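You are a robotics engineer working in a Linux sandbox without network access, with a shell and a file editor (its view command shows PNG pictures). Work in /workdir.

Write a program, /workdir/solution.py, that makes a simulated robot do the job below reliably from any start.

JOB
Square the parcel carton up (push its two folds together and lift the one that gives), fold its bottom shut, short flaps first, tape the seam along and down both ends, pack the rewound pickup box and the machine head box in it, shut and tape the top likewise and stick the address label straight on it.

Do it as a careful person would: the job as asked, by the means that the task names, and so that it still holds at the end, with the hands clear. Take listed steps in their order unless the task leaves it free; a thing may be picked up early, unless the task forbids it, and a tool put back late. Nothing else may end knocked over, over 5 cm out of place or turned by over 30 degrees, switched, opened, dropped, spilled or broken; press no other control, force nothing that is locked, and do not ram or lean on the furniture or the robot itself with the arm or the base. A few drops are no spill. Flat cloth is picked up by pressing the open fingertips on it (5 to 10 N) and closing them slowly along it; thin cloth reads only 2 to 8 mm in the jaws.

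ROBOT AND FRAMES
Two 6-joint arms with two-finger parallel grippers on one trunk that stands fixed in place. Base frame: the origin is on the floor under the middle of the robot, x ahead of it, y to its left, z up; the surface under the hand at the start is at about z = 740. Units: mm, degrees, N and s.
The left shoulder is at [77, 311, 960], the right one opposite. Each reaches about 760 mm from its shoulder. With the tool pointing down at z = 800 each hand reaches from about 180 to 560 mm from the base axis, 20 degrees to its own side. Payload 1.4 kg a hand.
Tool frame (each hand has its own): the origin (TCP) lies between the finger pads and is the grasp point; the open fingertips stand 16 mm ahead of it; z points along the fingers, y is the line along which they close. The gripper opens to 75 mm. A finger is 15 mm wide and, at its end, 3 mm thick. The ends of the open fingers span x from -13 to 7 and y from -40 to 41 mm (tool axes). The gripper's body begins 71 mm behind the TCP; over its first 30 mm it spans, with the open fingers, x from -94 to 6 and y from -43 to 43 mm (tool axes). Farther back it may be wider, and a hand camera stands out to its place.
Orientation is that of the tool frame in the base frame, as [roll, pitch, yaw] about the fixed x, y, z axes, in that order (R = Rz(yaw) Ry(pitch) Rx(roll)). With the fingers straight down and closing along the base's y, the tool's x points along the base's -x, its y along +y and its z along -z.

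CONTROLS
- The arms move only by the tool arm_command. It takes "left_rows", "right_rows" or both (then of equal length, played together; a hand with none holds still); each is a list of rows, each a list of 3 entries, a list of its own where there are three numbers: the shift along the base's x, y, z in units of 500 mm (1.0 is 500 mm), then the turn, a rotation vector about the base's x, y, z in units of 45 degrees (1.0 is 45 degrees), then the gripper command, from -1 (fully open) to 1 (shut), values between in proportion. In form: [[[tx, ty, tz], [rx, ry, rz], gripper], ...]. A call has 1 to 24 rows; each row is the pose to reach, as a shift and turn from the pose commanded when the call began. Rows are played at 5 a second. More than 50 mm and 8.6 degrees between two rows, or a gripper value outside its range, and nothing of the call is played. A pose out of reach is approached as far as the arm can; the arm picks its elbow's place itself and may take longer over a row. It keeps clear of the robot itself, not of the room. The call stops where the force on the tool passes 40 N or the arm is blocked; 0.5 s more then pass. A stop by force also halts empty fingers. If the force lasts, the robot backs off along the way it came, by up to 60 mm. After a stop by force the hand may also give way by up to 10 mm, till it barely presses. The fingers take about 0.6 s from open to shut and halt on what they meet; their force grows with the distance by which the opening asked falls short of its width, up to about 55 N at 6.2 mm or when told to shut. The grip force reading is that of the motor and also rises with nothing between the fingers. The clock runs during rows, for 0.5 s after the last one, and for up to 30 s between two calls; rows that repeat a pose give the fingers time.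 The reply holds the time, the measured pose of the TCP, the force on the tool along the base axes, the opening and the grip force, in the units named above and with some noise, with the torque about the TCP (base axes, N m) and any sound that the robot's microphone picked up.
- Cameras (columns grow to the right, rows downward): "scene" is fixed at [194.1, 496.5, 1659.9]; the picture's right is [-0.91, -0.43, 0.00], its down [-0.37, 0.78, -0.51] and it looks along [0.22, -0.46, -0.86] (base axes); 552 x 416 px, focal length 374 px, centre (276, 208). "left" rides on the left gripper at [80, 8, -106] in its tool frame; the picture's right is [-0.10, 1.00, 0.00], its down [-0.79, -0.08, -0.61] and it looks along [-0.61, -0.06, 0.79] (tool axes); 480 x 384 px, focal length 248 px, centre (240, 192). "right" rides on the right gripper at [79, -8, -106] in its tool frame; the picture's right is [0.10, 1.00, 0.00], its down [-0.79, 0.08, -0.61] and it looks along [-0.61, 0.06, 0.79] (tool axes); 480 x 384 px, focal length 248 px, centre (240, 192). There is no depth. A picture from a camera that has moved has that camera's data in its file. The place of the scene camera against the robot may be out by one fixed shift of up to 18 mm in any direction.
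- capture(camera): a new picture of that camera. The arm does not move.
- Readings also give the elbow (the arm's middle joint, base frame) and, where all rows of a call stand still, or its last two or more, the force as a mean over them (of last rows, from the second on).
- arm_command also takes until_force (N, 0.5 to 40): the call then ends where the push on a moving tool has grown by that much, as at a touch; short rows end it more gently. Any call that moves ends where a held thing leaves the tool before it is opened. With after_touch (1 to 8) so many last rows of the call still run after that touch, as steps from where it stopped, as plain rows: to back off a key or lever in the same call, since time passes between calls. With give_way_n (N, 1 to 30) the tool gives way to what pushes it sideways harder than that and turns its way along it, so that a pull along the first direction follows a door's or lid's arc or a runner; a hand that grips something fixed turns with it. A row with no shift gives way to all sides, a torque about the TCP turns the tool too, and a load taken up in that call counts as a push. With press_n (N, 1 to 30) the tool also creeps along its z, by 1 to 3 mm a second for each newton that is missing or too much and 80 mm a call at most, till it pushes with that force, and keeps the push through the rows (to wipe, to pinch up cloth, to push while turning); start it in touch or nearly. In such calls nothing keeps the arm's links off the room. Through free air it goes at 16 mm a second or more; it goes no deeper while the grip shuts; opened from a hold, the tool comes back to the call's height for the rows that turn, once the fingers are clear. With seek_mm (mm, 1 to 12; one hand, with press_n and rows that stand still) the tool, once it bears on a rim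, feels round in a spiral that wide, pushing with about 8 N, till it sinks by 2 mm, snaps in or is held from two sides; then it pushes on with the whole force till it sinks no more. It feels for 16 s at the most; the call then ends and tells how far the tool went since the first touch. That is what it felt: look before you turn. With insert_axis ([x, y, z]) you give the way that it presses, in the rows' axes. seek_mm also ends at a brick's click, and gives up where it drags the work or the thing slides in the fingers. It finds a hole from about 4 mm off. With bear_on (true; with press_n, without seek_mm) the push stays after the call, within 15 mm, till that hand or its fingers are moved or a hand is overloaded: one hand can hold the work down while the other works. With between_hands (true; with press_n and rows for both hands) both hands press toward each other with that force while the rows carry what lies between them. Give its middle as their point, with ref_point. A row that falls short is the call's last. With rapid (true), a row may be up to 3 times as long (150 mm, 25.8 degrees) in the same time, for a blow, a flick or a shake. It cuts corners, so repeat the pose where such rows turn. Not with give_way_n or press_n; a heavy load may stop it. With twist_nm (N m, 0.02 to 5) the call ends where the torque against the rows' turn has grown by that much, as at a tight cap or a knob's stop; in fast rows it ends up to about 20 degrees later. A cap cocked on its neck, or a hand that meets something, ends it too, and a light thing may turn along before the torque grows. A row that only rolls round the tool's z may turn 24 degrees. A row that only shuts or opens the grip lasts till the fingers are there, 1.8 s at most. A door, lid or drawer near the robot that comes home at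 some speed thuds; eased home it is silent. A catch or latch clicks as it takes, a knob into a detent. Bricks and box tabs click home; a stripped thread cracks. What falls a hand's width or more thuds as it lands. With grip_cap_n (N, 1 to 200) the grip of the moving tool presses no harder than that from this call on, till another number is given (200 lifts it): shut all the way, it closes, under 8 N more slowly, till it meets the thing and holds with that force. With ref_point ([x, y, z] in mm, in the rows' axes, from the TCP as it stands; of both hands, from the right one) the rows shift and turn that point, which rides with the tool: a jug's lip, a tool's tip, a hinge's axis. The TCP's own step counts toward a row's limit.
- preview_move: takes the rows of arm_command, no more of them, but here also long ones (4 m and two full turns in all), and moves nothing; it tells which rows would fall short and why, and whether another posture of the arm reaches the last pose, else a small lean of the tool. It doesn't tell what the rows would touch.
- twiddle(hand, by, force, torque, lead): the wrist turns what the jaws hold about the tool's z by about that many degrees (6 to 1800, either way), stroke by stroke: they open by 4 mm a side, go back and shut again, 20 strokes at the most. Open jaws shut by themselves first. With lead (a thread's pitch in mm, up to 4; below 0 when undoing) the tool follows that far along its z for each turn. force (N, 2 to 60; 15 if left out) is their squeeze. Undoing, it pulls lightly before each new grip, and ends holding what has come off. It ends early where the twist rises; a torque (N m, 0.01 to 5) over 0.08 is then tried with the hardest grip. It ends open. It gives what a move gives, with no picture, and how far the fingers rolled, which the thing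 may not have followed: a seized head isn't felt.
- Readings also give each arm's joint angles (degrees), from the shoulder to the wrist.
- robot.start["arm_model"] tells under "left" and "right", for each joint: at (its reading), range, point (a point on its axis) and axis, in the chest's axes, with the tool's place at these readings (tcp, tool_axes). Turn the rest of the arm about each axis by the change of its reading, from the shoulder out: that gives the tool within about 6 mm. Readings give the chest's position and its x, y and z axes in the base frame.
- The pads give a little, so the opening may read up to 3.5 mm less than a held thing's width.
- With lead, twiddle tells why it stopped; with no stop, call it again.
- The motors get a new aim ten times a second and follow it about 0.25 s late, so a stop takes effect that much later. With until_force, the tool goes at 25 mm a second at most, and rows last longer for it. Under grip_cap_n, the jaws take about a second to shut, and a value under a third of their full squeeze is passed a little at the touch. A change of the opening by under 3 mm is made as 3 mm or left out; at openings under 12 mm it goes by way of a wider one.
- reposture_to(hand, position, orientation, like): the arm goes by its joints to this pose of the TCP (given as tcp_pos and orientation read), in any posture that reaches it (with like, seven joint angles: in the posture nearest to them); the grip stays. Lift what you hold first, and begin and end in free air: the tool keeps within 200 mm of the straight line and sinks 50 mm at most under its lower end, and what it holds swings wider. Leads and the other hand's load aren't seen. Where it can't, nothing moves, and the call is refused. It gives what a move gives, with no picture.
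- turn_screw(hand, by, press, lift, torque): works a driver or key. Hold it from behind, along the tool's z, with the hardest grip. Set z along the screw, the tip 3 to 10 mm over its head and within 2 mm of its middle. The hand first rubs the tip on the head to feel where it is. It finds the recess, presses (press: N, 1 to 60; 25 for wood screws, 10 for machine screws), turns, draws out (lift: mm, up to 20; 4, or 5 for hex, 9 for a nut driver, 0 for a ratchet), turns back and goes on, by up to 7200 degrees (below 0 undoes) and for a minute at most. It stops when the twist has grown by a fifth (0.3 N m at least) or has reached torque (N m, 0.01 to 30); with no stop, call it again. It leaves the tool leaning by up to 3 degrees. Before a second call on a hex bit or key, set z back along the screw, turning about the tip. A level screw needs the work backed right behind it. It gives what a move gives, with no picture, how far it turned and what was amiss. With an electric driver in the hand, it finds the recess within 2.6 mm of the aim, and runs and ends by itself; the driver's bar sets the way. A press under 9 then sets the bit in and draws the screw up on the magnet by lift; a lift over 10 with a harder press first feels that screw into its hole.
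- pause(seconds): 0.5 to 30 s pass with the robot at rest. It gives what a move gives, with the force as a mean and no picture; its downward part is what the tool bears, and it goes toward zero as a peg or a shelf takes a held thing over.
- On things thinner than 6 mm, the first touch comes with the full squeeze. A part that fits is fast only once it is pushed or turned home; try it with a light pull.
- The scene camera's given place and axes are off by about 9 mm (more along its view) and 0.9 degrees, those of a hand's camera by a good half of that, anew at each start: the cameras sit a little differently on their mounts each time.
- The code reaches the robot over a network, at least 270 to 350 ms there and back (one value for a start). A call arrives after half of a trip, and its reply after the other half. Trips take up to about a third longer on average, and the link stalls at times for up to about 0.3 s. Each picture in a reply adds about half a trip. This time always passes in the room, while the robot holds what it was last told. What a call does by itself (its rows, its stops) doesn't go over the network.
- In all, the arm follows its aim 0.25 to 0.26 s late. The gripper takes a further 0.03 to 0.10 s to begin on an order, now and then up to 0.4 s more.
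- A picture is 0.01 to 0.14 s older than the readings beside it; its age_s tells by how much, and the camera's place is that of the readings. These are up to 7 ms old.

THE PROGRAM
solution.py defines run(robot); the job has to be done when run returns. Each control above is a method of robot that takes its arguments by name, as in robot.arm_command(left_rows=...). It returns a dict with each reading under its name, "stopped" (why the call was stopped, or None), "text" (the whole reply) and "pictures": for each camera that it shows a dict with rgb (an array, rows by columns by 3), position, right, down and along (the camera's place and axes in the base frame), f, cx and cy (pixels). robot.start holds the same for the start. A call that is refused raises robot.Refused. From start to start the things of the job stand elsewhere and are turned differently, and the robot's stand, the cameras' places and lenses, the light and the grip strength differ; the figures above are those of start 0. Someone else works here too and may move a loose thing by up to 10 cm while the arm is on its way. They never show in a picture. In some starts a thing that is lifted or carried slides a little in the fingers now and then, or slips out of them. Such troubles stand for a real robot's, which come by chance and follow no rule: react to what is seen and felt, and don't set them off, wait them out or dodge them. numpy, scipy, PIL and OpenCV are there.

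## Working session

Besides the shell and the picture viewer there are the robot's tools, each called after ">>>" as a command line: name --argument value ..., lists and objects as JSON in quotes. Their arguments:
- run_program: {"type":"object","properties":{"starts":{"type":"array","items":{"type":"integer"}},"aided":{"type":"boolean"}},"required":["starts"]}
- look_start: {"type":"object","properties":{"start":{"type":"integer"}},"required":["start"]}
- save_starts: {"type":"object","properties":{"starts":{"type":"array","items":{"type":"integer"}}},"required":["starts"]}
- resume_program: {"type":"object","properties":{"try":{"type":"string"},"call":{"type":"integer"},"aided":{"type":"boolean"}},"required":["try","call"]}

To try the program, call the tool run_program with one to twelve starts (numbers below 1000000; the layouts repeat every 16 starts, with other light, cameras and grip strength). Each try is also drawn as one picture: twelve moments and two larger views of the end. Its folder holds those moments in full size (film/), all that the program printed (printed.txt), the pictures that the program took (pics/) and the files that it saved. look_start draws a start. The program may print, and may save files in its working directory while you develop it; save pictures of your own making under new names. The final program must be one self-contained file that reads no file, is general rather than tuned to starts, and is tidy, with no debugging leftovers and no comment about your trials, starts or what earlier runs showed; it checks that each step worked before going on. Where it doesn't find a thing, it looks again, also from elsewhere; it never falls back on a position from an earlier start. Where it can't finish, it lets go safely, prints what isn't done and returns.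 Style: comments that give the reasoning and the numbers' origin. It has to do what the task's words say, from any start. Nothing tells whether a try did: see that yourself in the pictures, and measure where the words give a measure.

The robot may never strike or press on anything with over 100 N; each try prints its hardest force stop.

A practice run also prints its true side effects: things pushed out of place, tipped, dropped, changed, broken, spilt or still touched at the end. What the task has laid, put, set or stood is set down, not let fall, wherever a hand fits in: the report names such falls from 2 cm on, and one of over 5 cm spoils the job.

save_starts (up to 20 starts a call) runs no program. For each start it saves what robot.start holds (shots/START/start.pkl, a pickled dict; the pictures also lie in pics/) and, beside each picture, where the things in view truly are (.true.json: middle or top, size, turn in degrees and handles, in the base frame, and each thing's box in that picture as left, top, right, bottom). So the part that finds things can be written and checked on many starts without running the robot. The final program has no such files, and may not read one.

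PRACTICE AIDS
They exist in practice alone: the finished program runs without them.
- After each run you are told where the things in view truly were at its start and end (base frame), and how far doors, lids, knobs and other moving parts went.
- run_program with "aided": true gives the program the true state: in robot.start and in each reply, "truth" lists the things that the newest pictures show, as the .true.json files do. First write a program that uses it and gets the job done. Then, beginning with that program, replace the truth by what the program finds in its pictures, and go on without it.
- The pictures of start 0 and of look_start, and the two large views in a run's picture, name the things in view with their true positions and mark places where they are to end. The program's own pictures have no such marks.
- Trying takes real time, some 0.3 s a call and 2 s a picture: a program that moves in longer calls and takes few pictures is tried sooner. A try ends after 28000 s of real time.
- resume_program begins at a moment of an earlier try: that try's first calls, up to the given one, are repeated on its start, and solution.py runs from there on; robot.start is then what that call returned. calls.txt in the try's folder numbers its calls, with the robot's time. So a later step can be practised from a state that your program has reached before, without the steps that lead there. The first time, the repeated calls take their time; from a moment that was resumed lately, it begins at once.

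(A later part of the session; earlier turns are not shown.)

>>> run_program --starts '[113,114,115,116,117,118,119,120,123,124,126,127]' --aided true

```text
start 113: the program ran to its end; ended at 1015 s after 512 calls; force stops 0; side effects: none; picture: runs/094_start113/film.png
truly, at the start (base frame, mm): rewound pickup box middle [526.0, 109.0, 772.0], turned -144.0 degrees; parcel carton inside top [356.0, -224.0, 818.0], turned -83.0 degrees; machine head box middle [473.0, 182.0, 769.0], turned -144.0 degrees; address label middle [374.0, 55.0, 827.0], turned 126.0 degrees; parcel carton left bottom flap middle [311.0, -195.0, 748.0], turned to 0.0 degrees (shut 90.0, open 0.0); parcel carton front bottom flap middle [312.0, -230.0, 742.0], turned to 0.0 degrees (shut 90.0, open 0.0); parcel carton left wall middle [395.0, -184.0, 748.0], turned to 2.0 degrees (shut 90.0, open 0.0); parcel carton left top flap middle [480.0, -173.0, 748.0], turned to 0.0 degrees (shut 90.0, open 0.0); parcel carton back bottom flap middle [331.0, -379.0, 751.0], turned to 0.0 degrees (shut 90.0, open 0.0); parcel carton front top flap middle [488.0, -207.0, 742.0], turned to 0.0 degrees (shut 90.0, open 0.0); parcel carton back wall middle [419.0, -367.0, 751.0], turned to 178.0 degrees (shut 90.0, open 0.0); label feeder middle [353.0, 40.0, 789.0], turned 126.0 degrees; parcel carton back top flap middle [507.0, -356.0, 751.0], turned to 0.0 degrees (shut 90.0, open 0.0); olive work board middle [428.0, 94.0, 746.0], turned 126.0 degrees; carton leaflet middle [738.0, -289.0, 873.0], turned -91.0 degrees
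truly, at the end (base frame, mm): parcel carton middle [422.0, -211.0, 792.0], turned -58.0 degrees; rewound pickup box middle [526.0, 110.0, 772.0], turned -144.0 degrees; parcel carton inside top [357.0, -252.0, 748.0], turned -58.0 degrees; machine head box middle [327.0, 243.0, 757.0], turned -108.0 degrees; address label middle [366.0, 70.0, 827.0], turned 120.0 degrees; parcel carton back top flap middle [294.0, -294.0, 882.0], turned to 1.0 degrees (shut 90.0, open 0.0); parcel carton right top flap middle [418.0, -347.0, 878.0], turned to -1.1 degrees (shut 90.0, open 0.0); parcel carton front top flap middle [420.0, -212.0, 881.0], turned to 4.2 degrees (shut 90.0, open 0.0); parcel carton back wall middle [293.0, -294.0, 793.0], turned to 90.7 degrees (shut 90.0, open 0.0); parcel carton left top flap middle [298.0, -158.0, 878.0], turned to 0.0 degrees (shut 90.0, open 0.0); parcel carton right wall middle [417.0, -347.0, 793.0], turned to 89.3 degrees (shut 90.0, open 0.0); parcel carton right bottom flap middle [396.0, -315.0, 746.0], turned to 89.7 degrees (shut 90.0, open 0.0); parcel carton back bottom flap middle [325.0, -274.0, 742.0], turned to 89.8 degrees (shut 90.0, open 0.0); parcel carton left wall middle [297.0, -158.0, 793.0], turned to 89.3 degrees (shut 90.0, open 0.0); parcel carton front bottom flap middle [389.0, -231.0, 742.0], turned to 90.1 degrees (shut 90.0, open 0.0); parcel carton left bottom flap middle [318.0, -190.0, 746.0], turned to 89.8 degrees (shut 90.0, open 0.0)
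truly, parts that move: parcel carton left bottom flap turns from 90 (shut) to 0 (open) degrees: 0 at the start, 0 to 141.7 on the way, 89.8 at the end; parcel carton front bottom flap turns from 90 (shut) to 0 (open) degrees: 0 at the start, -1.5 to 90.3 on the way, 90.1 at the end; parcel carton left wall turns from 90 (shut) to 0 (open) degrees: 2 at the start, 2 to 135 on the way, 89.3 at the end; parcel carton left top flap turns from 90 (shut) to 0 (open) degrees: 0 at the start, 0 to 0.1 on the way, 0 at the end; parcel carton back bottom flap turns from 90 (shut) to 0 (open) degrees: 0 at the start, -31.8 to 90.3 on the way, 89.8 at the end; parcel carton front top flap turns from 90 (shut) to 0 (open) degrees: 0 at the start, -9.3 to 16.2 on the way, 4.2 at the end; parcel carton back wall turns from 90 (shut) to 0 (open) degrees: 178 at the start, 45 to 178 on the way, 90.7 at the end; parcel carton back top flap turns from 90 (shut) to 0 (open) degrees: 0 at the start, -4 to 4.3 on the way, 1 at the end
failed in regroup2

start 114: the program ran to its end; ended at 1256 s after 626 calls; force stops 0; side effects: none; picture: runs/094_start114/film.png
truly, at the start (base frame, mm): rewound pickup box middle [447.0, 72.0, 772.0], turned 86.0 degrees; parcel carton inside top [395.0, -196.0, 818.0], turned -125.0 degrees; machine head box middle [537.0, 66.0, 769.0], turned 86.0 degrees; address label middle [502.0, 223.0, 827.0], turned -4.0 degrees; parcel carton back bottom flap middle [273.0, -294.0, 751.0], turned to 0.0 degrees (shut 90.0, open 0.0); parcel carton front bottom flap middle [359.0, -170.0, 742.0], turned to 0.0 degrees (shut 90.0, open 0.0); parcel carton left bottom flap middle [382.0, -144.0, 748.0], turned to 0.0 degrees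 (shut 90.0, open 0.0); parcel carton back wall middle [346.0, -344.0, 751.0], turned to 178.0 degrees (shut 90.0, open 0.0); parcel carton left wall middle [451.0, -192.0, 748.0], turned to 2.0 degrees (shut 90.0, open 0.0); parcel carton back top flap middle [419.0, -395.0, 751.0], turned to 0.0 degrees (shut 90.0, open 0.0); parcel carton front top flap middle [504.0, -272.0, 742.0], turned to 0.0 degrees (shut 90.0, open 0.0); parcel carton left top flap middle [521.0, -241.0, 748.0], turned to 0.0 degrees (shut 90.0, open 0.0); label feeder middle [504.0, 249.0, 789.0], turned -4.0 degrees; red tape gun middle [392.0, -568.0, 769.0], turned -11.0 degrees; olive work board middle [498.0, 157.0, 746.0], turned -4.0 degrees
truly, at the end (base frame, mm): parcel carton middle [409.0, -60.0, 792.0], turned -46.0 degrees; rewound pickup box middle [355.0, -157.0, 767.0], turned 143.0 degrees; parcel carton inside top [354.0, -113.0, 748.0], turned -46.0 degrees; machine head box middle [357.0, -67.0, 764.0], turned 135.0 degrees; address label middle [502.0, 224.0, 827.0], turned -4.0 degrees; parcel carton back top flap middle [296.0, -170.0, 881.0], turned to -5.3 degrees (shut 90.0, open 0.0); parcel carton right top flap middle [431.0, -194.0, 877.0], turned to 0.8 degrees (shut 90.0, open 0.0); parcel carton back wall middle [299.0, -167.0, 792.0], turned to 90.5 degrees (shut 90.0, open 0.0); parcel carton right wall middle [431.0, -194.0, 792.0], turned to 89.5 degrees (shut 90.0, open 0.0); parcel carton left top flap middle [302.0, -59.0, 848.0], turned to 76.8 degrees (shut 90.0, open 0.0); parcel carton front top flap middle [412.0, -57.0, 881.0], turned to -6.2 degrees (shut 90.0, open 0.0); label feeder middle [504.0, 249.0, 789.0], turned -4.0 degrees;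 parcel carton back bottom flap middle [326.0, -141.0, 742.0], turned to 90.0 degrees (shut 90.0, open 0.0); parcel carton right bottom flap middle [405.0, -167.0, 745.0], turned to 89.7 degrees (shut 90.0, open 0.0); parcel carton left wall middle [276.0, -33.0, 792.0], turned to 89.5 degrees (shut 90.0, open 0.0); parcel carton front bottom flap middle [381.0, -86.0, 742.0], turned to 90.0 degrees (shut 90.0, open 0.0)
truly, parts that move: parcel carton back bottom flap turns from 90 (shut) to 0 (open) degrees: 0 at the start, -33.3 to 90.3 on the way, 90 at the end; parcel carton front bottom flap turns from 90 (shut) to 0 (open) degrees: 0 at the start, -27.3 to 90.3 on the way, 90 at the end; parcel carton left bottom flap turns from 90 (shut) to 0 (open) degrees: 0 at the start, -0.1 to 135.2 on the way, 89.7 at the end; parcel carton back wall turns from 90 (shut) to 0 (open) degrees: 178 at the start, 45 to 178 on the way, 90.5 at the end; parcel carton left wall turns from 90 (shut) to 0 (open) degrees: 2 at the start, 2 to 135 on the way, 89.5 at the end; parcel carton back top flap turns from 90 (shut) to 0 (open) degrees: 0 at the start, -24.3 to 28 on the way, -5.3 at the end; parcel carton front top flap turns from 90 (shut) to 0 (open) degrees: 0 at the start, -27.3 to 16.1 on the way, -6.2 at the end; parcel carton left top flap turns from 90 (shut) to 0 (open) degrees: 0 at the start, -0.7 to 130.5 on the way, 76.8 at the end
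failed in fold_short left2

start 115: the program ran to its end; ended at 1133 s after 581 calls; force stops 0; side effects: none; picture: runs/094_start115/film.png
truly, at the start (base frame, mm): parcel carton middle [375.0, -42.0, 742.0], turned -99.0 degrees; rewound pickup box middle [441.0, 300.0, 772.0], turned 10.0 degrees; parcel carton inside top [331.0, -35.0, 818.0], turned -99.0 degrees; machine head box middle [458.0, 211.0, 769.0], turned 10.0 degrees; address label middle [602.0, 283.0, 827.0], turned -80.0 degrees; parcel carton left bottom flap middle [297.0, 6.0, 748.0], turned to 0.0 degrees (shut 90.0, open 0.0); parcel carton front bottom flap middle [288.0, -28.0, 742.0], turned to 0.0 degrees (shut 90.0, open 0.0); parcel carton left wall middle [381.0, -7.0, 748.0], turned to 2.0 degrees (shut 90.0, open 0.0); parcel carton back bottom flap middle [264.0, -176.0, 751.0], turned to 0.0 degrees (shut 90.0, open 0.0); parcel carton back wall middle [352.0, -190.0, 751.0], turned to 178.0 degrees (shut 90.0, open 0.0); parcel carton left top flap middle [465.0, -20.0, 748.0], turned to 0.0 degrees (shut 90.0, open 0.0); parcel carton front top flap middle [463.0, -56.0, 742.0], turned to 0.0 degrees (shut 90.0, open 0.0); parcel carton back top flap middle [439.0, -204.0, 751.0], turned to 0.0 degrees (shut 90.0, open 0.0); olive work board middle [536.0, 271.0, 746.0], turned -80.0 degrees
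truly, at the end (base frame, mm): parcel carton middle [428.0, -60.0, 792.0], turned -44.0 degrees; rewound pickup box middle [494.0, 302.0, 772.0], turned 8.0 degrees; parcel carton inside top [374.0, -115.0, 748.0], turned -44.0 degrees; machine head box middle [402.0, -141.0, 764.0], turned -59.0 degrees; address label middle [602.0, 283.0, 827.0], turned -80.0 degrees; parcel carton back top flap middle [322.0, -170.0, 881.0], turned to 1.1 degrees (shut 90.0, open 0.0); parcel carton right top flap middle [455.0, -193.0, 877.0], turned to -0.0 degrees (shut 90.0, open 0.0); parcel carton back wall middle [322.0, -171.0, 792.0], turned to 90.5 degrees (shut 90.0, open 0.0); red tape gun middle [366.0, -520.0, 769.0], turned 40.0 degrees; parcel carton right wall middle [455.0, -193.0, 792.0], turned to 89.5 degrees (shut 90.0, open 0.0); parcel carton front top flap middle [427.0, -60.0, 881.0], turned to 1.4 degrees (shut 90.0, open 0.0); parcel carton left top flap middle [294.0, -38.0, 877.0], turned to 1.0 degrees (shut 90.0, open 0.0); parcel carton back bottom flap middle [348.0, -143.0, 742.0], turned to 90.0 degrees (shut 90.0, open 0.0); parcel carton right bottom flap middle [427.0, -167.0, 745.0], turned to 89.7 degrees (shut 90.0, open 0.0); parcel carton left wall middle [294.0, -38.0, 792.0], turned to 89.5 degrees (shut 90.0, open 0.0); parcel carton front bottom flap middle [401.0, -87.0, 742.0], turned to 90.0 degrees (shut 90.0, open 0.0)
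truly, parts that move: parcel carton left bottom flap turns from 90 (shut) to 0 (open) degrees: 0 at the start, 0 to 134.1 on the way, 89.7 at the end; parcel carton front bottom flap turns from 90 (shut) to 0 (open) degrees: 0 at the start, -1.5 to 90.3 on the way, 90 at the end; parcel carton left wall turns from 90 (shut) to 0 (open) degrees: 2 at the start, 2 to 135 on the way, 89.5 at the end; parcel carton back bottom flap turns from 90 (shut) to 0 (open) degrees: 0 at the start, -12 to 90.3 on the way, 90 at the end; parcel carton back wall turns from 90 (shut) to 0 (open) degrees: 178 at the start, 45 to 178 on the way, 90.5 at the end; parcel carton left top flap turns from 90 (shut) to 0 (open) degrees: 0 at the start, 0 to 5.9 on the way, 1 at the end; parcel carton front top flap turns from 90 (shut) to 0 (open) degrees: 0 at the start, -17.3 to 16.3 on the way, 1.4 at the end; parcel carton back top flap turns from 90 (shut) to 0 (open) degrees: 0 at the start, -3.5 to 6.6 on the way, 1.1 at the end
failed in regroup2

start 116: the program ran to its end; ended at 768 s after 352 calls; force stops 0; side effects: tape gun is still touched; picture: runs/094_start116/film.png
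truly, at the start (base frame, mm): parcel carton middle [458.0, -96.0, 742.0], turned -78.0 degrees; rewound pickup box middle [414.0, 144.0, 772.0], turned 111.0 degrees; parcel carton inside top [414.0, -105.0, 818.0], turned -78.0 degrees; machine head box middle [498.0, 176.0, 769.0], turned 111.0 degrees; address label middle [401.0, 305.0, 827.0], turned 21.0 degrees; label feeder middle [392.0, 329.0, 789.0], turned 21.0 degrees; parcel carton left bottom flap middle [368.0, -79.0, 748.0], turned to 0.0 degrees (shut 90.0, open 0.0); parcel carton front bottom flap middle [371.0, -114.0, 742.0], turned to 0.0 degrees (shut 90.0, open 0.0); olive work board middle [425.0, 242.0, 746.0], turned 21.0 degrees; parcel carton left wall middle [451.0, -61.0, 748.0], turned to 2.0 degrees (shut 90.0, open 0.0); parcel carton back bottom flap middle [402.0, -261.0, 751.0], turned to 0.0 degrees (shut 90.0, open 0.0); parcel carton right bottom flap middle [412.0, -294.0, 744.0], turned to -0.0 degrees (shut 90.0, open 0.0); parcel carton back wall middle [488.0, -242.0, 751.0], turned to 178.0 degrees (shut 90.0, open 0.0); parcel carton left top flap middle [534.0, -44.0, 748.0], turned to 0.0 degrees (shut 90.0, open 0.0); parcel carton front top flap middle [545.0, -78.0, 742.0], turned to 0.0 degrees (shut 90.0, open 0.0); parcel carton back top flap middle [575.0, -224.0, 751.0], turned to 0.0 degrees (shut 90.0, open 0.0)
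truly, at the end (base frame, mm): parcel carton middle [274.0, -228.0, 866.0], turned -1.0 degrees; rewound pickup box middle [410.0, 149.0, 772.0], turned 107.0 degrees; parcel carton inside top [275.0, -151.0, 911.0], turned -1.0 degrees; machine head box middle [498.0, 176.0, 769.0], turned 111.0 degrees; address label middle [401.0, 305.0, 827.0], turned 21.0 degrees; red tape gun middle [468.0, -245.0, 1048.0], turned -6.0 degrees; parcel carton right bottom flap middle [348.0, -152.0, 913.0], turned to 89.8 degrees (shut 90.0, open 0.0); label feeder middle [392.0, 329.0, 789.0], turned 21.0 degrees; parcel carton front bottom flap middle [274.0, -190.0, 917.0], turned to 90.1 degrees (shut 90.0, open 0.0); parcel carton right wall middle [387.0, -153.0, 866.0], turned to 89.9 degrees (shut 90.0, open 0.0); parcel carton back bottom flap middle [275.0, -113.0, 917.0], turned to 90.0 degrees (shut 90.0, open 0.0); olive work board middle [425.0, 242.0, 746.0], turned 21.0 degrees; parcel carton left bottom flap middle [201.0, -150.0, 913.0], turned to 89.8 degrees (shut 90.0, open 0.0); parcel carton back wall middle [276.0, -74.0, 866.0], turned to 90.1 degrees (shut 90.0, open 0.0); parcel carton right top flap middle [386.0, -153.0, 782.0], turned to 1.4 degrees (shut 90.0, open 0.0); parcel carton front top flap middle [274.0, -228.0, 778.0], turned to 0.6 degrees (shut 90.0, open 0.0)
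truly, parts that move: parcel carton left bottom flap turns from 90 (shut) to 0 (open) degrees: 0 at the start, 0 to 131 on the way, 89.8 at the end; parcel carton front bottom flap turns from 90 (shut) to 0 (open) degrees: 0 at the start, -1.5 to 90.3 on the way, 90.1 at the end; parcel carton left wall turns from 90 (shut) to 0 (open) degrees: 2 at the start, 2 to 135 on the way, 89.9 at the end; parcel carton back bottom flap turns from 90 (shut) to 0 (open) degrees: 0 at the start, -22.8 to 90.3 on the way, 90 at the end; parcel carton right bottom flap turns from 90 (shut) to 0 (open) degrees: -0 at the start, -0 to 131.1 on the way, 89.8 at the end; parcel carton back wall turns from 90 (shut) to 0 (open) degrees: 178 at the start, 45 to 178 on the way, 90.1 at the end; parcel carton left top flap turns from 90 (shut) to 0 (open) degrees: 0 at the start, 0 to 0.4 on the way, 0.3 at the end; parcel carton front top flap turns from 90 (shut) to 0 (open) degrees: 0 at the start, -0.5 to 4.6 on the way, 0.6 at the end
failed in tape1

start 117: the program ran to its end; ended at 1697 s after 897 calls; force stops 0; side effects: tape gun is still touched; picture: runs/094_start117/film.png
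truly, at the start (base frame, mm): parcel carton middle [463.0, -134.0, 742.0], turned -86.0 degrees; rewound pickup box middle [504.0, 95.0, 772.0], turned 162.0 degrees; parcel carton inside top [418.0, -137.0, 818.0], turned -86.0 degrees; machine head box middle [531.0, 181.0, 769.0], turned 162.0 degrees; address label middle [370.0, 186.0, 827.0], turned 72.0 degrees; label feeder middle [345.0, 194.0, 789.0], turned 72.0 degrees; parcel carton left bottom flap middle [375.0, -105.0, 748.0], turned to 0.0 degrees (shut 90.0, open 0.0); parcel carton front bottom flap middle [374.0, -141.0, 742.0], turned to 0.0 degrees (shut 90.0, open 0.0); parcel carton back bottom flap middle [386.0, -290.0, 751.0], turned to 0.0 degrees (shut 90.0, open 0.0); parcel carton left wall middle [460.0, -99.0, 748.0], turned to 2.0 degrees (shut 90.0, open 0.0); olive work board middle [434.0, 165.0, 746.0], turned 72.0 degrees; parcel carton back wall middle [474.0, -283.0, 751.0], turned to 178.0 degrees (shut 90.0, open 0.0); parcel carton left top flap middle [545.0, -92.0, 748.0], turned to 0.0 degrees (shut 90.0, open 0.0); parcel carton front top flap middle [551.0, -127.0, 742.0], turned to 0.0 degrees (shut 90.0, open 0.0); parcel carton back top flap middle [563.0, -276.0, 751.0], turned to 0.0 degrees (shut 90.0, open 0.0)
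truly, at the end (base frame, mm): parcel carton middle [414.0, -80.0, 792.0], turned -51.0 degrees; address label middle [370.0, 186.0, 827.0], turned 72.0 degrees; red tape gun middle [221.0, 37.0, 1085.0], turned -48.0 degrees; label feeder middle [345.0, 194.0, 789.0], turned 72.0 degrees; olive work board middle [434.0, 165.0, 746.0], turned 72.0 degrees; parcel carton left top flap middle [308.0, -71.0, 839.0], turned to 90.0 degrees (shut 90.0, open 0.0); parcel carton left wall middle [283.0, -42.0, 792.0], turned to 89.8 degrees (shut 90.0, open 0.0); parcel carton front top flap middle [384.0, -104.0, 843.0], turned to 90.3 degrees (shut 90.0, open 0.0); parcel carton back top flap middle [324.0, -153.0, 843.0], turned to 90.2 degrees (shut 90.0, open 0.0); parcel carton back wall middle [295.0, -177.0, 792.0], turned to 90.2 degrees (shut 90.0, open 0.0); parcel carton right top flap middle [401.0, -186.0, 839.0], turned to 90.0 degrees (shut 90.0, open 0.0)
truly, parts that move: parcel carton left bottom flap turns from 90 (shut) to 0 (open) degrees: 0 at the start, 0 to 136.4 on the way, 89.7 at the end; parcel carton front bottom flap turns from 90 (shut) to 0 (open) degrees: 0 at the start, -28.4 to 90.3 on the way, 90 at the end; parcel carton back bottom flap turns from 90 (shut) to 0 (open) degrees: 0 at the start, -12.8 to 90.3 on the way, 90 at the end; parcel carton left wall turns from 90 (shut) to 0 (open) degrees: 2 at the start, 2 to 135 on the way, 89.8 at the end; parcel carton back wall turns from 90 (shut) to 0 (open) degrees: 178 at the start, 45 to 178 on the way, 90.2 at the end; parcel carton left top flap turns from 90 (shut) to 0 (open) degrees: 0 at the start, 0 to 130.7 on the way, 90 at the end; parcel carton front top flap turns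 from 90 (shut) to 0 (open) degrees: 0 at the start, -24.6 to 90.3 on the way, 90.3 at the end; parcel carton back top flap turns from 90 (shut) to 0 (open) degrees: 0 at the start, 0 to 90.3 on the way, 90.2 at the end
failed in regroup2

start 118: the program ran to its end; ended at 1572 s after 729 calls; force stops 0; side effects: none; picture: runs/094_start118/film.png
truly, at the start (base frame, mm): parcel carton middle [381.0, -53.0, 742.0], turned -95.0 degrees; rewound pickup box middle [420.0, 296.0, 772.0], turned 6.0 degrees; parcel carton inside top [337.0, -49.0, 818.0], turned -95.0 degrees; machine head box middle [429.0, 206.0, 769.0], turned 6.0 degrees; address label middle [579.0, 267.0, 827.0], turned -84.0 degrees; parcel carton left bottom flap middle [300.0, -11.0, 748.0], turned to 0.0 degrees (shut 90.0, open 0.0); parcel carton front bottom flap middle [293.0, -45.0, 742.0], turned to 0.0 degrees (shut 90.0, open 0.0); parcel carton left wall middle [384.0, -18.0, 748.0], turned to 2.0 degrees (shut 90.0, open 0.0); parcel carton back bottom flap middle [280.0, -195.0, 751.0], turned to 0.0 degrees (shut 90.0, open 0.0); parcel carton back wall middle [369.0, -202.0, 751.0], turned to 178.0 degrees (shut 90.0, open 0.0); parcel carton left top flap middle [469.0, -25.0, 748.0], turned to 0.0 degrees (shut 90.0, open 0.0); parcel carton right bottom flap middle [281.0, -230.0, 744.0], turned to -0.0 degrees (shut 90.0, open 0.0); parcel carton front top flap middle [470.0, -60.0, 742.0], turned to 0.0 degrees (shut 90.0, open 0.0); parcel carton right wall middle [366.0, -237.0, 744.0], turned to 2.0 degrees (shut 90.0, open 0.0); olive work board middle [512.0, 260.0, 746.0], turned -84.0 degrees; parcel carton back top flap middle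 [458.0, -209.0, 751.0], turned to 0.0 degrees (shut 90.0, open 0.0)
truly, at the end (base frame, mm): parcel carton middle [412.0, -76.0, 792.0], turned -50.0 degrees; address label middle [375.0, -107.0, 845.0], turned -141.0 degrees; parcel carton back top flap middle [323.0, -150.0, 843.0], turned to 90.0 degrees (shut 90.0, open 0.0); parcel carton right top flap middle [400.0, -182.0, 839.0], turned to 89.8 degrees (shut 90.0, open 0.0); parcel carton front top flap middle [382.0, -100.0, 843.0], turned to 90.1 degrees (shut 90.0, open 0.0); parcel carton left top flap middle [306.0, -68.0, 839.0], turned to 89.8 degrees (shut 90.0, open 0.0); parcel carton back wall middle [294.0, -174.0, 792.0], turned to 90.3 degrees (shut 90.0, open 0.0); parcel carton right wall middle [424.0, -211.0, 792.0], turned to 89.7 degrees (shut 90.0, open 0.0); parcel carton left wall middle [281.0, -39.0, 792.0], turned to 89.7 degrees (shut 90.0, open 0.0); olive work board middle [513.0, 260.0, 746.0], turned -84.0 degrees; label feeder middle [605.0, 269.0, 789.0], turned -84.0 degrees; carton leaflet middle [693.0, -91.0, 873.0], turned -89.0 degrees
truly, parts that move: parcel carton left bottom flap turns from 90 (shut) to 0 (open) degrees: 0 at the start, 0 to 132.3 on the way, 89.7 at the end; parcel carton front bottom flap turns from 90 (shut) to 0 (open) degrees: 0 at the start, -1.5 to 90.3 on the way, 90 at the end; parcel carton left wall turns from 90 (shut) to 0 (open) degrees: 2 at the start, 2 to 135 on the way, 89.7 at the end; parcel carton back bottom flap turns from 90 (shut) to 0 (open) degrees: 0 at the start, -17.1 to 90.3 on the way, 90 at the end; parcel carton back wall turns from 90 (shut) to 0 (open) degrees: 178 at the start, 45 to 178 on the way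, 90.3 at the end; parcel carton left top flap turns from 90 (shut) to 0 (open) degrees: 0 at the start, 0 to 129.3 on the way, 89.8 at the end; parcel carton right bottom flap turns from 90 (shut) to 0 (open) degrees: -0 at the start, -0 to 131.3 on the way, 89.7 at the end; parcel carton front top flap turns from 90 (shut) to 0 (open) degrees: 0 at the start, -23.7 to 90.2 on the way, 90.1 at the end
done

start 119: the program ran to its end; ended at 1212 s after 576 calls; force stops 0; side effects: none; picture: runs/094_start119/film.png
truly, at the start (base frame, mm): parcel carton middle [463.0, -60.0, 742.0], turned -76.0 degrees; rewound pickup box middle [531.0, 327.0, 772.0], turned -8.0 degrees; parcel carton inside top [420.0, -71.0, 818.0], turned -76.0 degrees; machine head box middle [519.0, 237.0, 769.0], turned -8.0 degrees; address label middle [679.0, 261.0, 827.0], turned -98.0 degrees; parcel carton left bottom flap middle [372.0, -47.0, 748.0], turned to 0.0 degrees (shut 90.0, open 0.0); parcel carton front bottom flap middle [377.0, -82.0, 742.0], turned to 0.0 degrees (shut 90.0, open 0.0); parcel carton left wall middle [455.0, -26.0, 748.0], turned to 2.0 degrees (shut 90.0, open 0.0); parcel carton back bottom flap middle [415.0, -227.0, 751.0], turned to 0.0 degrees (shut 90.0, open 0.0); parcel carton back wall middle [501.0, -205.0, 751.0], turned to 178.0 degrees (shut 90.0, open 0.0); parcel carton left top flap middle [537.0, -5.0, 748.0], turned to 0.0 degrees (shut 90.0, open 0.0); parcel carton front top flap middle [549.0, -38.0, 742.0], turned to 0.0 degrees (shut 90.0, open 0.0); parcel carton back top flap middle [587.0, -183.0, 751.0], turned to 0.0 degrees (shut 90.0, open 0.0)
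truly, at the end (base frame, mm): parcel carton middle [411.0, -71.0, 792.0], turned -52.0 degrees; address label middle [369.0, -102.0, 845.0], turned -142.0 degrees; parcel carton right top flap middle [396.0, -177.0, 839.0], turned to 89.9 degrees (shut 90.0, open 0.0); parcel carton back top flap middle [320.0, -143.0, 843.0], turned to 90.0 degrees (shut 90.0, open 0.0); parcel carton right wall middle [419.0, -207.0, 792.0], turned to 89.7 degrees (shut 90.0, open 0.0); parcel carton back wall middle [290.0, -166.0, 792.0], turned to 90.3 degrees (shut 90.0, open 0.0); red tape gun middle [482.0, -395.0, 769.0], turned 6.0 degrees; parcel carton front top flap middle [381.0, -95.0, 843.0], turned to 90.2 degrees (shut 90.0, open 0.0); parcel carton left top flap middle [306.0, -60.0, 839.0], turned to 89.9 degrees (shut 90.0, open 0.0); parcel carton left wall middle [282.0, -30.0, 792.0], turned to 89.7 degrees (shut 90.0, open 0.0); olive work board middle [613.0, 270.0, 746.0], turned -98.0 degrees; polishing cloth middle [496.0, -680.0, 758.0], its own corners [[430.0, -616.0, 741.0], [401.0, -696.0, 763.0], [552.0, -676.0, 741.0], [521.0, -574.0, 741.0]], 25% lying open; label feeder middle [705.0, 257.0, 789.0], turned -98.0 degrees
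truly, parts that move: parcel carton left bottom flap turns from 90 (shut) to 0 (open) degrees: 0 at the start, 0 to 135 on the way, 89.7 at the end; parcel carton front bottom flap turns from 90 (shut) to 0 (open) degrees: 0 at the start, -1.5 to 90.3 on the way, 90 at the end; parcel carton left wall turns from 90 (shut) to 0 (open) degrees: 2 at the start, 2 to 135 on the way, 89.7 at the end; parcel carton back bottom flap turns from 90 (shut) to 0 (open) degrees: 0 at the start, -14.9 to 90.3 on the way, 90 at the end; parcel carton back wall turns from 90 (shut) to 0 (open) degrees: 178 at the start, 45 to 178 on the way, 90.3 at the end; parcel carton left top flap turns from 90 (shut) to 0 (open) degrees: 0 at the start, -0.8 to 128.8 on the way, 89.9 at the end; parcel carton front top flap turns from 90 (shut) to 0 (open) degrees: 0 at the start, -22 to 90.3 on the way, 90.2 at the end; parcel carton back top flap turns from 90 (shut) to 0 (open) degrees: 0 at the start, -5.7 to 90.3 on the way, 90 at the end
done

start 120: the program ran to its end; ended at 1225 s after 571 calls; force stops 0; side effects: none; picture: runs/094_start120/film.png
truly, at the start (base frame, mm): rewound pickup box middle [594.0, 130.0, 772.0], turned 28.0 degrees; parcel carton inside top [512.0, -234.0, 818.0], turned -112.0 degrees; machine head box middle [635.0, 50.0, 769.0], turned 28.0 degrees; address label middle [752.0, 162.0, 827.0], turned -62.0 degrees; parcel carton front bottom flap middle [471.0, -217.0, 742.0], turned to 0.0 degrees (shut 90.0, open 0.0); parcel carton left bottom flap middle [488.0, -186.0, 748.0], turned to 0.0 degrees (shut 90.0, open 0.0); parcel carton back bottom flap middle [415.0, -356.0, 751.0], turned to 0.0 degrees (shut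 90.0, open 0.0); parcel carton left wall middle [567.0, -218.0, 748.0], turned to 2.0 degrees (shut 90.0, open 0.0); parcel carton back wall middle [497.0, -389.0, 751.0], turned to 178.0 degrees (shut 90.0, open 0.0); parcel carton left top flap middle [645.0, -250.0, 748.0], turned to 0.0 degrees (shut 90.0, open 0.0); parcel carton front top flap middle [636.0, -284.0, 742.0], turned to 0.0 degrees (shut 90.0, open 0.0); parcel carton back top flap middle [580.0, -423.0, 751.0], turned to 0.0 degrees (shut 90.0, open 0.0)
truly, at the end (base frame, mm): parcel carton middle [490.0, -72.0, 792.0], turned -42.0 degrees; rewound pickup box middle [594.0, 130.0, 772.0], turned 28.0 degrees; parcel carton inside top [438.0, -129.0, 748.0], turned -42.0 degrees; machine head box middle [635.0, 50.0, 769.0], turned 28.0 degrees; address label middle [752.0, 162.0, 827.0], turned -62.0 degrees; parcel carton back top flap middle [388.0, -186.0, 882.0], turned to 1.1 degrees (shut 90.0, open 0.0); parcel carton back wall middle [388.0, -187.0, 793.0], turned to 90.7 degrees (shut 90.0, open 0.0); parcel carton right top flap middle [522.0, -205.0, 878.0], turned to -0.0 degrees (shut 90.0, open 0.0); parcel carton right wall middle [521.0, -205.0, 793.0], turned to 89.3 degrees (shut 90.0, open 0.0); parcel carton left top flap middle [356.0, -53.0, 878.0], turned to -0.9 degrees (shut 90.0, open 0.0); parcel carton back bottom flap middle [413.0, -159.0, 742.0], turned to 89.8 degrees (shut 90.0, open 0.0); parcel carton right bottom flap middle [493.0, -179.0, 746.0], turned to 89.8 degrees (shut 90.0, open 0.0); parcel carton front top flap middle [489.0, -74.0, 881.0], turned to 3.5 degrees (shut 90.0, open 0.0); parcel carton left wall middle [356.0, -54.0, 793.0], turned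 to 89.3 degrees (shut 90.0, open 0.0); red tape gun middle [501.0, -644.0, 769.0], turned 21.0 degrees; parcel carton left bottom flap middle [385.0, -80.0, 746.0], turned to 89.8 degrees (shut 90.0, open 0.0)
truly, parts that move: parcel carton front bottom flap turns from 90 (shut) to 0 (open) degrees: 0 at the start, -28.6 to 90.3 on the way, 90.1 at the end; parcel carton left bottom flap turns from 90 (shut) to 0 (open) degrees: 0 at the start, 0 to 138.5 on the way, 89.8 at the end; parcel carton back bottom flap turns from 90 (shut) to 0 (open) degrees: 0 at the start, -12.4 to 90.3 on the way, 89.8 at the end; parcel carton left wall turns from 90 (shut) to 0 (open) degrees: 2 at the start, 2 to 135 on the way, 89.3 at the end; parcel carton back wall turns from 90 (shut) to 0 (open) degrees: 178 at the start, 45 to 178 on the way, 90.7 at the end; parcel carton left top flap turns from 90 (shut) to 0 (open) degrees: 0 at the start, -1.3 to 0.4 on the way, -0.9 at the end; parcel carton front top flap turns from 90 (shut) to 0 (open) degrees: 0 at the start, -12.6 to 15.2 on the way, 3.5 at the end; parcel carton back top flap turns from 90 (shut) to 0 (open) degrees: 0 at the start, -1.8 to 9.2 on the way, 1.1 at the end
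failed in regroup2

start 123: the program ran to its end; ended at 1271 s after 620 calls; force stops 0; side effects: none; picture: runs/094_start123/film.png
truly, at the start (base frame, mm): parcel carton middle [462.0, -127.0, 742.0], turned -110.0 degrees; rewound pickup box middle [510.0, 300.0, 772.0], turned -98.0 degrees; parcel carton inside top [420.0, -112.0, 818.0], turned -110.0 degrees; machine head box middle [421.0, 312.0, 769.0], turned -98.0 degrees; address label middle [445.0, 152.0, 827.0], turned 172.0 degrees; label feeder middle [441.0, 126.0, 789.0], turned 172.0 degrees; parcel carton front bottom flap middle [378.0, -97.0, 742.0], turned to 0.0 degrees (shut 90.0, open 0.0); parcel carton back bottom flap middle [327.0, -238.0, 751.0], turned to 0.0 degrees (shut 90.0, open 0.0); parcel carton left bottom flap middle [394.0, -65.0, 748.0], turned to 0.0 degrees (shut 90.0, open 0.0); olive work board middle [454.0, 218.0, 746.0], turned 172.0 degrees; parcel carton back wall middle [410.0, -268.0, 751.0], turned to 178.0 degrees (shut 90.0, open 0.0); parcel carton left wall middle [474.0, -94.0, 748.0], turned to 2.0 degrees (shut 90.0, open 0.0); parcel carton front top flap middle [545.0, -158.0, 742.0], turned to 0.0 degrees (shut 90.0, open 0.0); parcel carton back top flap middle [494.0, -298.0, 751.0], turned to 0.0 degrees (shut 90.0, open 0.0); parcel carton left top flap middle [553.0, -123.0, 748.0], turned to 0.0 degrees (shut 90.0, open 0.0); red tape gun middle [453.0, -508.0, 769.0], turned 12.0 degrees
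truly, at the end (base frame, mm): parcel carton middle [422.0, -80.0, 792.0], turned -50.0 degrees; address label middle [384.0, -113.0, 845.0], turned -134.0 degrees; parcel carton right top flap middle [410.0, -187.0, 839.0], turned to 89.8 degrees (shut 90.0, open 0.0); parcel carton back top flap middle [333.0, -155.0, 843.0], turned to 90.0 degrees (shut 90.0, open 0.0); parcel carton back wall middle [304.0, -179.0, 792.0], turned to 90.5 degrees (shut 90.0, open 0.0); parcel carton right wall middle [434.0, -216.0, 792.0], turned to 89.5 degrees (shut 90.0, open 0.0); parcel carton front top flap middle [392.0, -105.0, 843.0], turned to 90.1 degrees (shut 90.0, open 0.0); label feeder middle [435.0, 130.0, 789.0], turned 171.0 degrees; parcel carton left top flap middle [316.0, -73.0, 839.0], turned to 89.8 degrees (shut 90.0, open 0.0); olive work board middle [454.0, 218.0, 746.0], turned 172.0 degrees; parcel carton left wall middle [291.0, -44.0, 792.0], turned to 89.5 degrees (shut 90.0, open 0.0); red tape gun middle [451.0, -511.0, 769.0], turned 12.0 degrees
truly, parts that move: parcel carton front bottom flap turns from 90 (shut) to 0 (open) degrees: 0 at the start, -1.5 to 90.3 on the way, 90 at the end; parcel carton back bottom flap turns from 90 (shut) to 0 (open) degrees: 0 at the start, -15.8 to 90.3 on the way, 90 at the end; parcel carton left bottom flap turns from 90 (shut) to 0 (open) degrees: 0 at the start, 0 to 135.9 on the way, 89.7 at the end; parcel carton back wall turns from 90 (shut) to 0 (open) degrees: 178 at the start, 45 to 178 on the way, 90.5 at the end; parcel carton left wall turns from 90 (shut) to 0 (open) degrees: 2 at the start, 2 to 135 on the way, 89.5 at the end; parcel carton front top flap turns from 90 (shut) to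 0 (open) degrees: 0 at the start, -23.3 to 90.3 on the way, 90.1 at the end; parcel carton back top flap turns from 90 (shut) to 0 (open) degrees: 0 at the start, -6.2 to 90.3 on the way, 90 at the end; parcel carton left top flap turns from 90 (shut) to 0 (open) degrees: 0 at the start, 0 to 129.8 on the way, 89.8 at the end
The label is not quite straight.
done

start 124: the program ran to its end; ended at 1529 s after 742 calls; force stops 0; side effects: none; picture: runs/094_start124/film.png
truly, at the start (base frame, mm): rewound pickup box middle [421.0, -23.0, 772.0], turned 131.0 degrees; parcel carton inside top [343.0, -240.0, 818.0], turned -90.0 degrees; machine head box middle [490.0, 36.0, 769.0], turned 131.0 degrees; address label middle [354.0, 124.0, 827.0], turned 41.0 degrees; parcel carton left bottom flap middle [303.0, -205.0, 748.0], turned to 0.0 degrees (shut 90.0, open 0.0); parcel carton front bottom flap middle [299.0, -240.0, 742.0], turned to 0.0 degrees (shut 90.0, open 0.0); parcel carton left wall middle [388.0, -205.0, 748.0], turned to 2.0 degrees (shut 90.0, open 0.0); parcel carton left top flap middle [473.0, -205.0, 748.0], turned to 0.0 degrees (shut 90.0, open 0.0); parcel carton front top flap middle [477.0, -240.0, 742.0], turned to 0.0 degrees (shut 90.0, open 0.0); parcel carton back bottom flap middle [299.0, -390.0, 751.0], turned to 0.0 degrees (shut 90.0, open 0.0); parcel carton back wall middle [388.0, -390.0, 751.0], turned to 178.0 degrees (shut 90.0, open 0.0); label feeder middle [337.0, 143.0, 789.0], turned 41.0 degrees; parcel carton back top flap middle [477.0, -390.0, 751.0], turned to 0.0 degrees (shut 90.0, open 0.0); olive work board middle [398.0, 73.0, 746.0], turned 41.0 degrees; carton leaflet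 middle [728.0, -310.0, 873.0], turned -90.0 degrees
truly, at the end (base frame, mm): parcel carton middle [439.0, -217.0, 792.0], turned -55.0 degrees; address label middle [354.0, 124.0, 827.0], turned 41.0 degrees; label feeder middle [337.0, 143.0, 789.0], turned 41.0 degrees; olive work board middle [398.0, 73.0, 746.0], turned 41.0 degrees; parcel carton back wall middle [313.0, -306.0, 792.0], turned to 90.5 degrees (shut 90.0, open 0.0); parcel carton back top flap middle [345.0, -284.0, 843.0], turned to 90.1 degrees (shut 90.0, open 0.0); parcel carton left top flap middle [334.0, -201.0, 839.0], turned to 89.9 degrees (shut 90.0, open 0.0)
truly, parts that move: parcel carton left bottom flap turns from 90 (shut) to 0 (open) degrees: 0 at the start, 0 to 130.4 on the way, 89.7 at the end; parcel carton front bottom flap turns from 90 (shut) to 0 (open) degrees: 0 at the start, -1.5 to 90.3 on the way, 90 at the end; parcel carton left wall turns from 90 (shut) to 0 (open) degrees: 2 at the start, 2 to 135 on the way, 89.5 at the end; parcel carton left top flap turns from 90 (shut) to 0 (open) degrees: 0 at the start, 0 to 128.5 on the way, 89.9 at the end; parcel carton front top flap turns from 90 (shut) to 0 (open) degrees: 0 at the start, -21 to 90.3 on the way, 90.2 at the end; parcel carton back bottom flap turns from 90 (shut) to 0 (open) degrees: 0 at the start, -32.3 to 90.3 on the way, 90 at the end; parcel carton back wall turns from 90 (shut) to 0 (open) degrees: 178 at the start, 45 to 178 on the way, 90.5 at the end; parcel carton back top flap turns from 90 (shut) to 0 (open) degrees: 0 at the start, -24.7 to 90.3 on the way, 90.1 at the end
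failed in regroup3

start 126: the program ran to its end; ended at 635 s after 298 calls; force stops 0; side effects: parcel back bottom is still touched; parcel front bottom is still touched; tape gun is still touched; picture: runs/094_start126/film.png
truly, at the start (base frame, mm): parcel carton middle [409.0, -158.0, 742.0], turned -106.0 degrees; rewound pickup box middle [482.0, 269.0, 772.0], turned -91.0 degrees; parcel carton inside top [366.0, -146.0, 818.0], turned -106.0 degrees; machine head box middle [392.0, 271.0, 769.0], turned -91.0 degrees; address label middle [435.0, 115.0, 827.0], turned 179.0 degrees; parcel carton left bottom flap middle [337.0, -101.0, 748.0], turned to 0.0 degrees (shut 90.0, open 0.0); parcel carton front bottom flap middle [323.0, -134.0, 742.0], turned to 0.0 degrees (shut 90.0, open 0.0); parcel carton left wall middle [418.0, -124.0, 748.0], turned to 2.0 degrees (shut 90.0, open 0.0); parcel carton back bottom flap middle [282.0, -278.0, 751.0], turned to 0.0 degrees (shut 90.0, open 0.0); parcel carton back wall middle [367.0, -302.0, 751.0], turned to 178.0 degrees (shut 90.0, open 0.0); label feeder middle [434.0, 89.0, 789.0], turned 179.0 degrees; parcel carton left top flap middle [500.0, -148.0, 748.0], turned to 0.0 degrees (shut 90.0, open 0.0); parcel carton front top flap middle [494.0, -183.0, 742.0], turned to 0.0 degrees (shut 90.0, open 0.0); olive work board middle [436.0, 182.0, 746.0], turned 179.0 degrees; parcel carton back top flap middle [452.0, -327.0, 751.0], turned to 0.0 degrees (shut 90.0, open 0.0)
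truly, at the end (base frame, mm): parcel carton middle [293.0, -197.0, 866.0], turned -55.0 degrees; rewound pickup box middle [482.0, 269.0, 772.0], turned -91.0 degrees; parcel carton inside top [356.0, -153.0, 911.0], turned -55.0 degrees; machine head box middle [392.0, 271.0, 769.0], turned -91.0 degrees; address label middle [435.0, 115.0, 827.0], turned 179.0 degrees; parcel carton left bottom flap middle [315.0, -93.0, 913.0], turned to 90.0 degrees (shut 90.0, open 0.0); red tape gun middle [424.0, -250.0, 1170.0], turned -50.0 degrees; parcel carton front bottom flap middle [325.0, -175.0, 917.0], turned to 90.3 degrees (shut 90.0, open 0.0); parcel carton left wall middle [293.0, -62.0, 866.0], turned to 89.7 degrees (shut 90.0, open 0.0); parcel carton back bottom flap middle [389.0, -132.0, 917.0], turned to 90.3 degrees (shut 90.0, open 0.0); parcel carton back wall middle [420.0, -110.0, 866.0], turned to 90.3 degrees (shut 90.0, open 0.0); parcel carton front top flap middle [295.0, -196.0, 778.0], turned to 3.1 degrees (shut 90.0, open 0.0); label feeder middle [434.0, 89.0, 789.0], turned 179.0 degrees; olive work board middle [436.0, 182.0, 746.0], turned 179.0 degrees
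truly, parts that move: parcel carton left bottom flap turns from 90 (shut) to 0 (open) degrees: 0 at the start, 0 to 133.1 on the way, 90 at the end; parcel carton front bottom flap turns from 90 (shut) to 0 (open) degrees: 0 at the start, -1.5 to 90.3 on the way, 90.3 at the end; parcel carton left wall turns from 90 (shut) to 0 (open) degrees: 2 at the start, 2 to 135 on the way, 89.7 at the end; parcel carton back bottom flap turns from 90 (shut) to 0 (open) degrees: 0 at the start, -15.2 to 90.3 on the way, 90.3 at the end; parcel carton back wall turns from 90 (shut) to 0 (open) degrees: 178 at the start, 45 to 178 on the way, 90.3 at the end; parcel carton left top flap turns from 90 (shut) to 0 (open) degrees: 0 at the start, 0 to 0 on the way, 0 at the end; parcel carton front top flap turns from 90 (shut) to 0 (open) degrees: 0 at the start, 0 to 12.3 on the way, 3.1 at the end; parcel carton back top flap turns from 90 (shut) to 0 (open) degrees: 0 at the start, -6.1 to 4 on the way, -0.3 at the end
failed in regroup1

start 127: the program ran to its end; ended at 1206 s after 617 calls; force stops 0; side effects: parcel left is still touched; tape gun is still touched; parcel front top is still touched; picture: runs/094_start127/film.png
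truly, at the start (base frame, mm): parcel carton middle [468.0, -90.0, 742.0], turned -68.0 degrees; rewound pickup box middle [516.0, 191.0, 772.0], turned 80.0 degrees; parcel carton inside top [427.0, -107.0, 818.0], turned -68.0 degrees; machine head box middle [604.0, 175.0, 769.0], turned 80.0 degrees; address label middle [588.0, 335.0, 827.0], turned -10.0 degrees; parcel carton left bottom flap middle [376.0, -89.0, 748.0], turned to 0.0 degrees (shut 90.0, open 0.0); parcel carton front bottom flap middle [386.0, -123.0, 742.0], turned to 0.0 degrees (shut 90.0, open 0.0); parcel carton left wall middle [455.0, -57.0, 748.0], turned to 2.0 degrees (shut 90.0, open 0.0); parcel carton back bottom flap middle [442.0, -262.0, 751.0], turned to 0.0 degrees (shut 90.0, open 0.0); parcel carton left top flap middle [533.0, -25.0, 748.0], turned to 0.0 degrees (shut 90.0, open 0.0); parcel carton front top flap middle [550.0, -57.0, 742.0], turned to 0.0 degrees (shut 90.0, open 0.0); parcel carton back wall middle [524.0, -229.0, 751.0], turned to 178.0 degrees (shut 90.0, open 0.0); label feeder middle [593.0, 361.0, 789.0], turned -10.0 degrees; parcel carton back top flap middle [606.0, -195.0, 751.0], turned to 0.0 degrees (shut 90.0, open 0.0); olive work board middle [576.0, 270.0, 746.0], turned -10.0 degrees
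truly, at the end (base frame, mm): parcel carton middle [309.0, -52.0, 793.0], turned -16.0 degrees; rewound pickup box middle [328.0, -181.0, 767.0], turned -12.0 degrees; parcel carton inside top [288.0, -125.0, 748.0], turned -16.0 degrees; machine head box middle [324.0, -104.0, 764.0], turned -23.0 degrees; address label middle [588.0, 335.0, 827.0], turned -10.0 degrees; red tape gun middle [472.0, -146.0, 1102.0], turned -2.0 degrees; parcel carton front top flap middle [304.0, -66.0, 878.0], turned to 23.6 degrees (shut 90.0, open 0.0); parcel carton front bottom flap middle [298.0, -88.0, 742.0], turned to 89.9 degrees (shut 90.0, open 0.0); parcel carton right top flap middle [360.0, -146.0, 845.0], turned to 81.9 degrees (shut 90.0, open 0.0); parcel carton left top flap middle [217.0, -105.0, 843.0], turned to 84.1 degrees (shut 90.0, open 0.0); parcel carton left bottom flap middle [218.0, -105.0, 746.0], turned to 89.7 degrees (shut 90.0, open 0.0); parcel carton back bottom flap middle [278.0, -163.0, 742.0], turned to 89.9 degrees (shut 90.0, open 0.0); parcel carton back wall middle [268.0, -200.0, 793.0], turned to 90.6 degrees (shut 90.0, open 0.0); parcel carton back top flap middle [271.0, -189.0, 880.0], turned to 16.6 degrees (shut 90.0, open 0.0); olive work board middle [576.0, 270.0, 746.0], turned -10.0 degrees; label feeder middle [593.0, 361.0, 789.0], turned -10.0 degrees
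truly, parts that move: parcel carton left bottom flap turns from 90 (shut) to 0 (open) degrees: 0 at the start, 0 to 135.8 on the way, 89.7 at the end; parcel carton front bottom flap turns from 90 (shut) to 0 (open) degrees: 0 at the start, -1.5 to 90.3 on the way, 89.9 at the end; parcel carton left wall turns from 90 (shut) to 0 (open) degrees: 2 at the start, 2 to 135 on the way, 89.4 at the end; parcel carton back bottom flap turns from 90 (shut) to 0 (open) degrees: 0 at the start, -35.1 to 90.3 on the way, 89.9 at the end; parcel carton left top flap turns from 90 (shut) to 0 (open) degrees: 0 at the start, 0 to 123.2 on the way, 84.1 at the end; parcel carton front top flap turns from 90 (shut) to 0 (open) degrees: 0 at the start, -23.9 to 44.4 on the way, 23.6 at the end; parcel carton back wall turns from 90 (shut) to 0 (open) degrees: 178 at the start, 45 to 178 on the way, 90.6 at the end; parcel carton back top flap turns from 90 (shut) to 0 (open) degrees: 0 at the start, -21.1 to 49.2 on the way, 16.6 at the end
failed in regroup2
```

```bash
cd /workdir; for d in runs/094_*; do echo "=== $d: $(grep -E '^(DONE|FAILED)' $d/log.txt | cut -c1-60) last real $(grep '^==' $d/log.txt | tail -1 | grep -o 'real [0-9]*')"; awk '/^==/{s=$2" "$3} /TROUBLE/{print "  ["s"]", substr($0,11,130)}' $d/log.txt | uniq -c | head -12; done
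```

```text
=== runs/094_start113: FAILED pack does not succeed last real real 2037
      6   [pack machine2] the right hand has missed the machine head box @ pack:972 take_box:902 carry:683
=== runs/094_start114: FAILED fold_short does not succeed last real real 2504
      1   [swing2 call] the right hand finds no free way @ swing:378 go:74
      1   [pack rewound2] the rewound pickup box has been moved @ pack:972 take_box:897 confirm:346
      1   [pack rewound2] stopped in row 5 (right hand): the held thing left the tool; the commanded pose is now the measured one @ pack:976 go:72
      1   [flare near2] the right hand has missed the flap @ flare:465 pinch:331
      1   [bring_to_spot2 call] the carton has been moved @ bring_to_spot:362 confirm:346
      1   [bring_to_spot2 call] the right hand has missed the flap @ bring_to_spot:364 pinch:331
=== runs/094_start115: FAILED pack does not succeed last real real 2477
      6   [pack rewound2] the rewound pickup box does not come to stand @ pack:980 put_box:921
      1   [pack rewound2] stopped in row 1 (left hand): the held thing left the tool; the commanded pose is now the measured one @ pack:976 go:72
=== runs/094_start116: FAILED y('DONE t',b.reply['time'],b.brief()); print('done') last real real 1539
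      1   [tape1 call] the roller has left the seam @ tape:759 lay_strip:821 roll:810
      1   [tape1 call] the tape does not stick @ tape:759 lay_strip:828
=== runs/094_start117: FAILED tape does not succeed last real real 5024
      7   [tape2 call] the roller has left the seam @ tape:759 lay_strip:871 roll:810
=== runs/094_start118: DONE t 1571.1 bB=90 bT=90 fB=90 fT=90 lB=90 lT=90 lW=90 rB=9 last real real 2997
      1   [pack rewound2] the rewound pickup box has been moved @ pack:972 take_box:897 confirm:346
=== runs/094_start119: DONE t 1211.4 bB=90 bT=90 fB=90 fT=90 lB=90 lT=90 lW=90 rB=9 last real real 2519
=== runs/094_start120: FAILED pack does not succeed last real real 2441
      1   [square_up1 call] the left hand finds no room for pushing @ square_up:161 push_open:171 plan:54 planned:39 planned:59
      7   [pack machine2] the right hand finds no free way @ pack:965 bring_near:1026 take_box:896 go:74
=== runs/094_start123: DONE t 1270.8 bB=90 bT=90 fB=90 fT=90 lB=90 lT=90 lW=90 rB=9 last real real 2654
=== runs/094_start124: FAILED move_gun does not succeed last real real 2988
      1   [turn_gun1 call] the right hand has missed the gun @ turn_gun:738 take_gun:675 carry:683
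      1   [pack machine2] stopped in row 1 (right hand): the held thing left the tool; the commanded pose is now the measured one @ pack:976 go:72
      5   [move_gun3 call] the right hand has missed the gun @ move_gun:712 take_gun:675 carry:683
=== runs/094_start126: FAILED tape does not succeed last real real 1312
      7   [tape1 call] the roller has left the seam @ tape:759 lay_strip:830 roll:810
=== runs/094_start127: FAILED tape does not succeed last real real 2736
      1   [swing2 call] the right hand finds no free way @ swing:378 go:74
      1   [tape2 call] the roller has left the seam @ tape:759 lay_strip:821 roll:810
      3   [tape2 call] the roller has left the seam @ tape:759 lay_strip:826 roll:810
      2   [tape2 call] the tape does not stick @ tape:759 lay_strip:828
      1   [tape2 call] the roller has left the seam @ tape:759 lay_strip:826 roll:810
```

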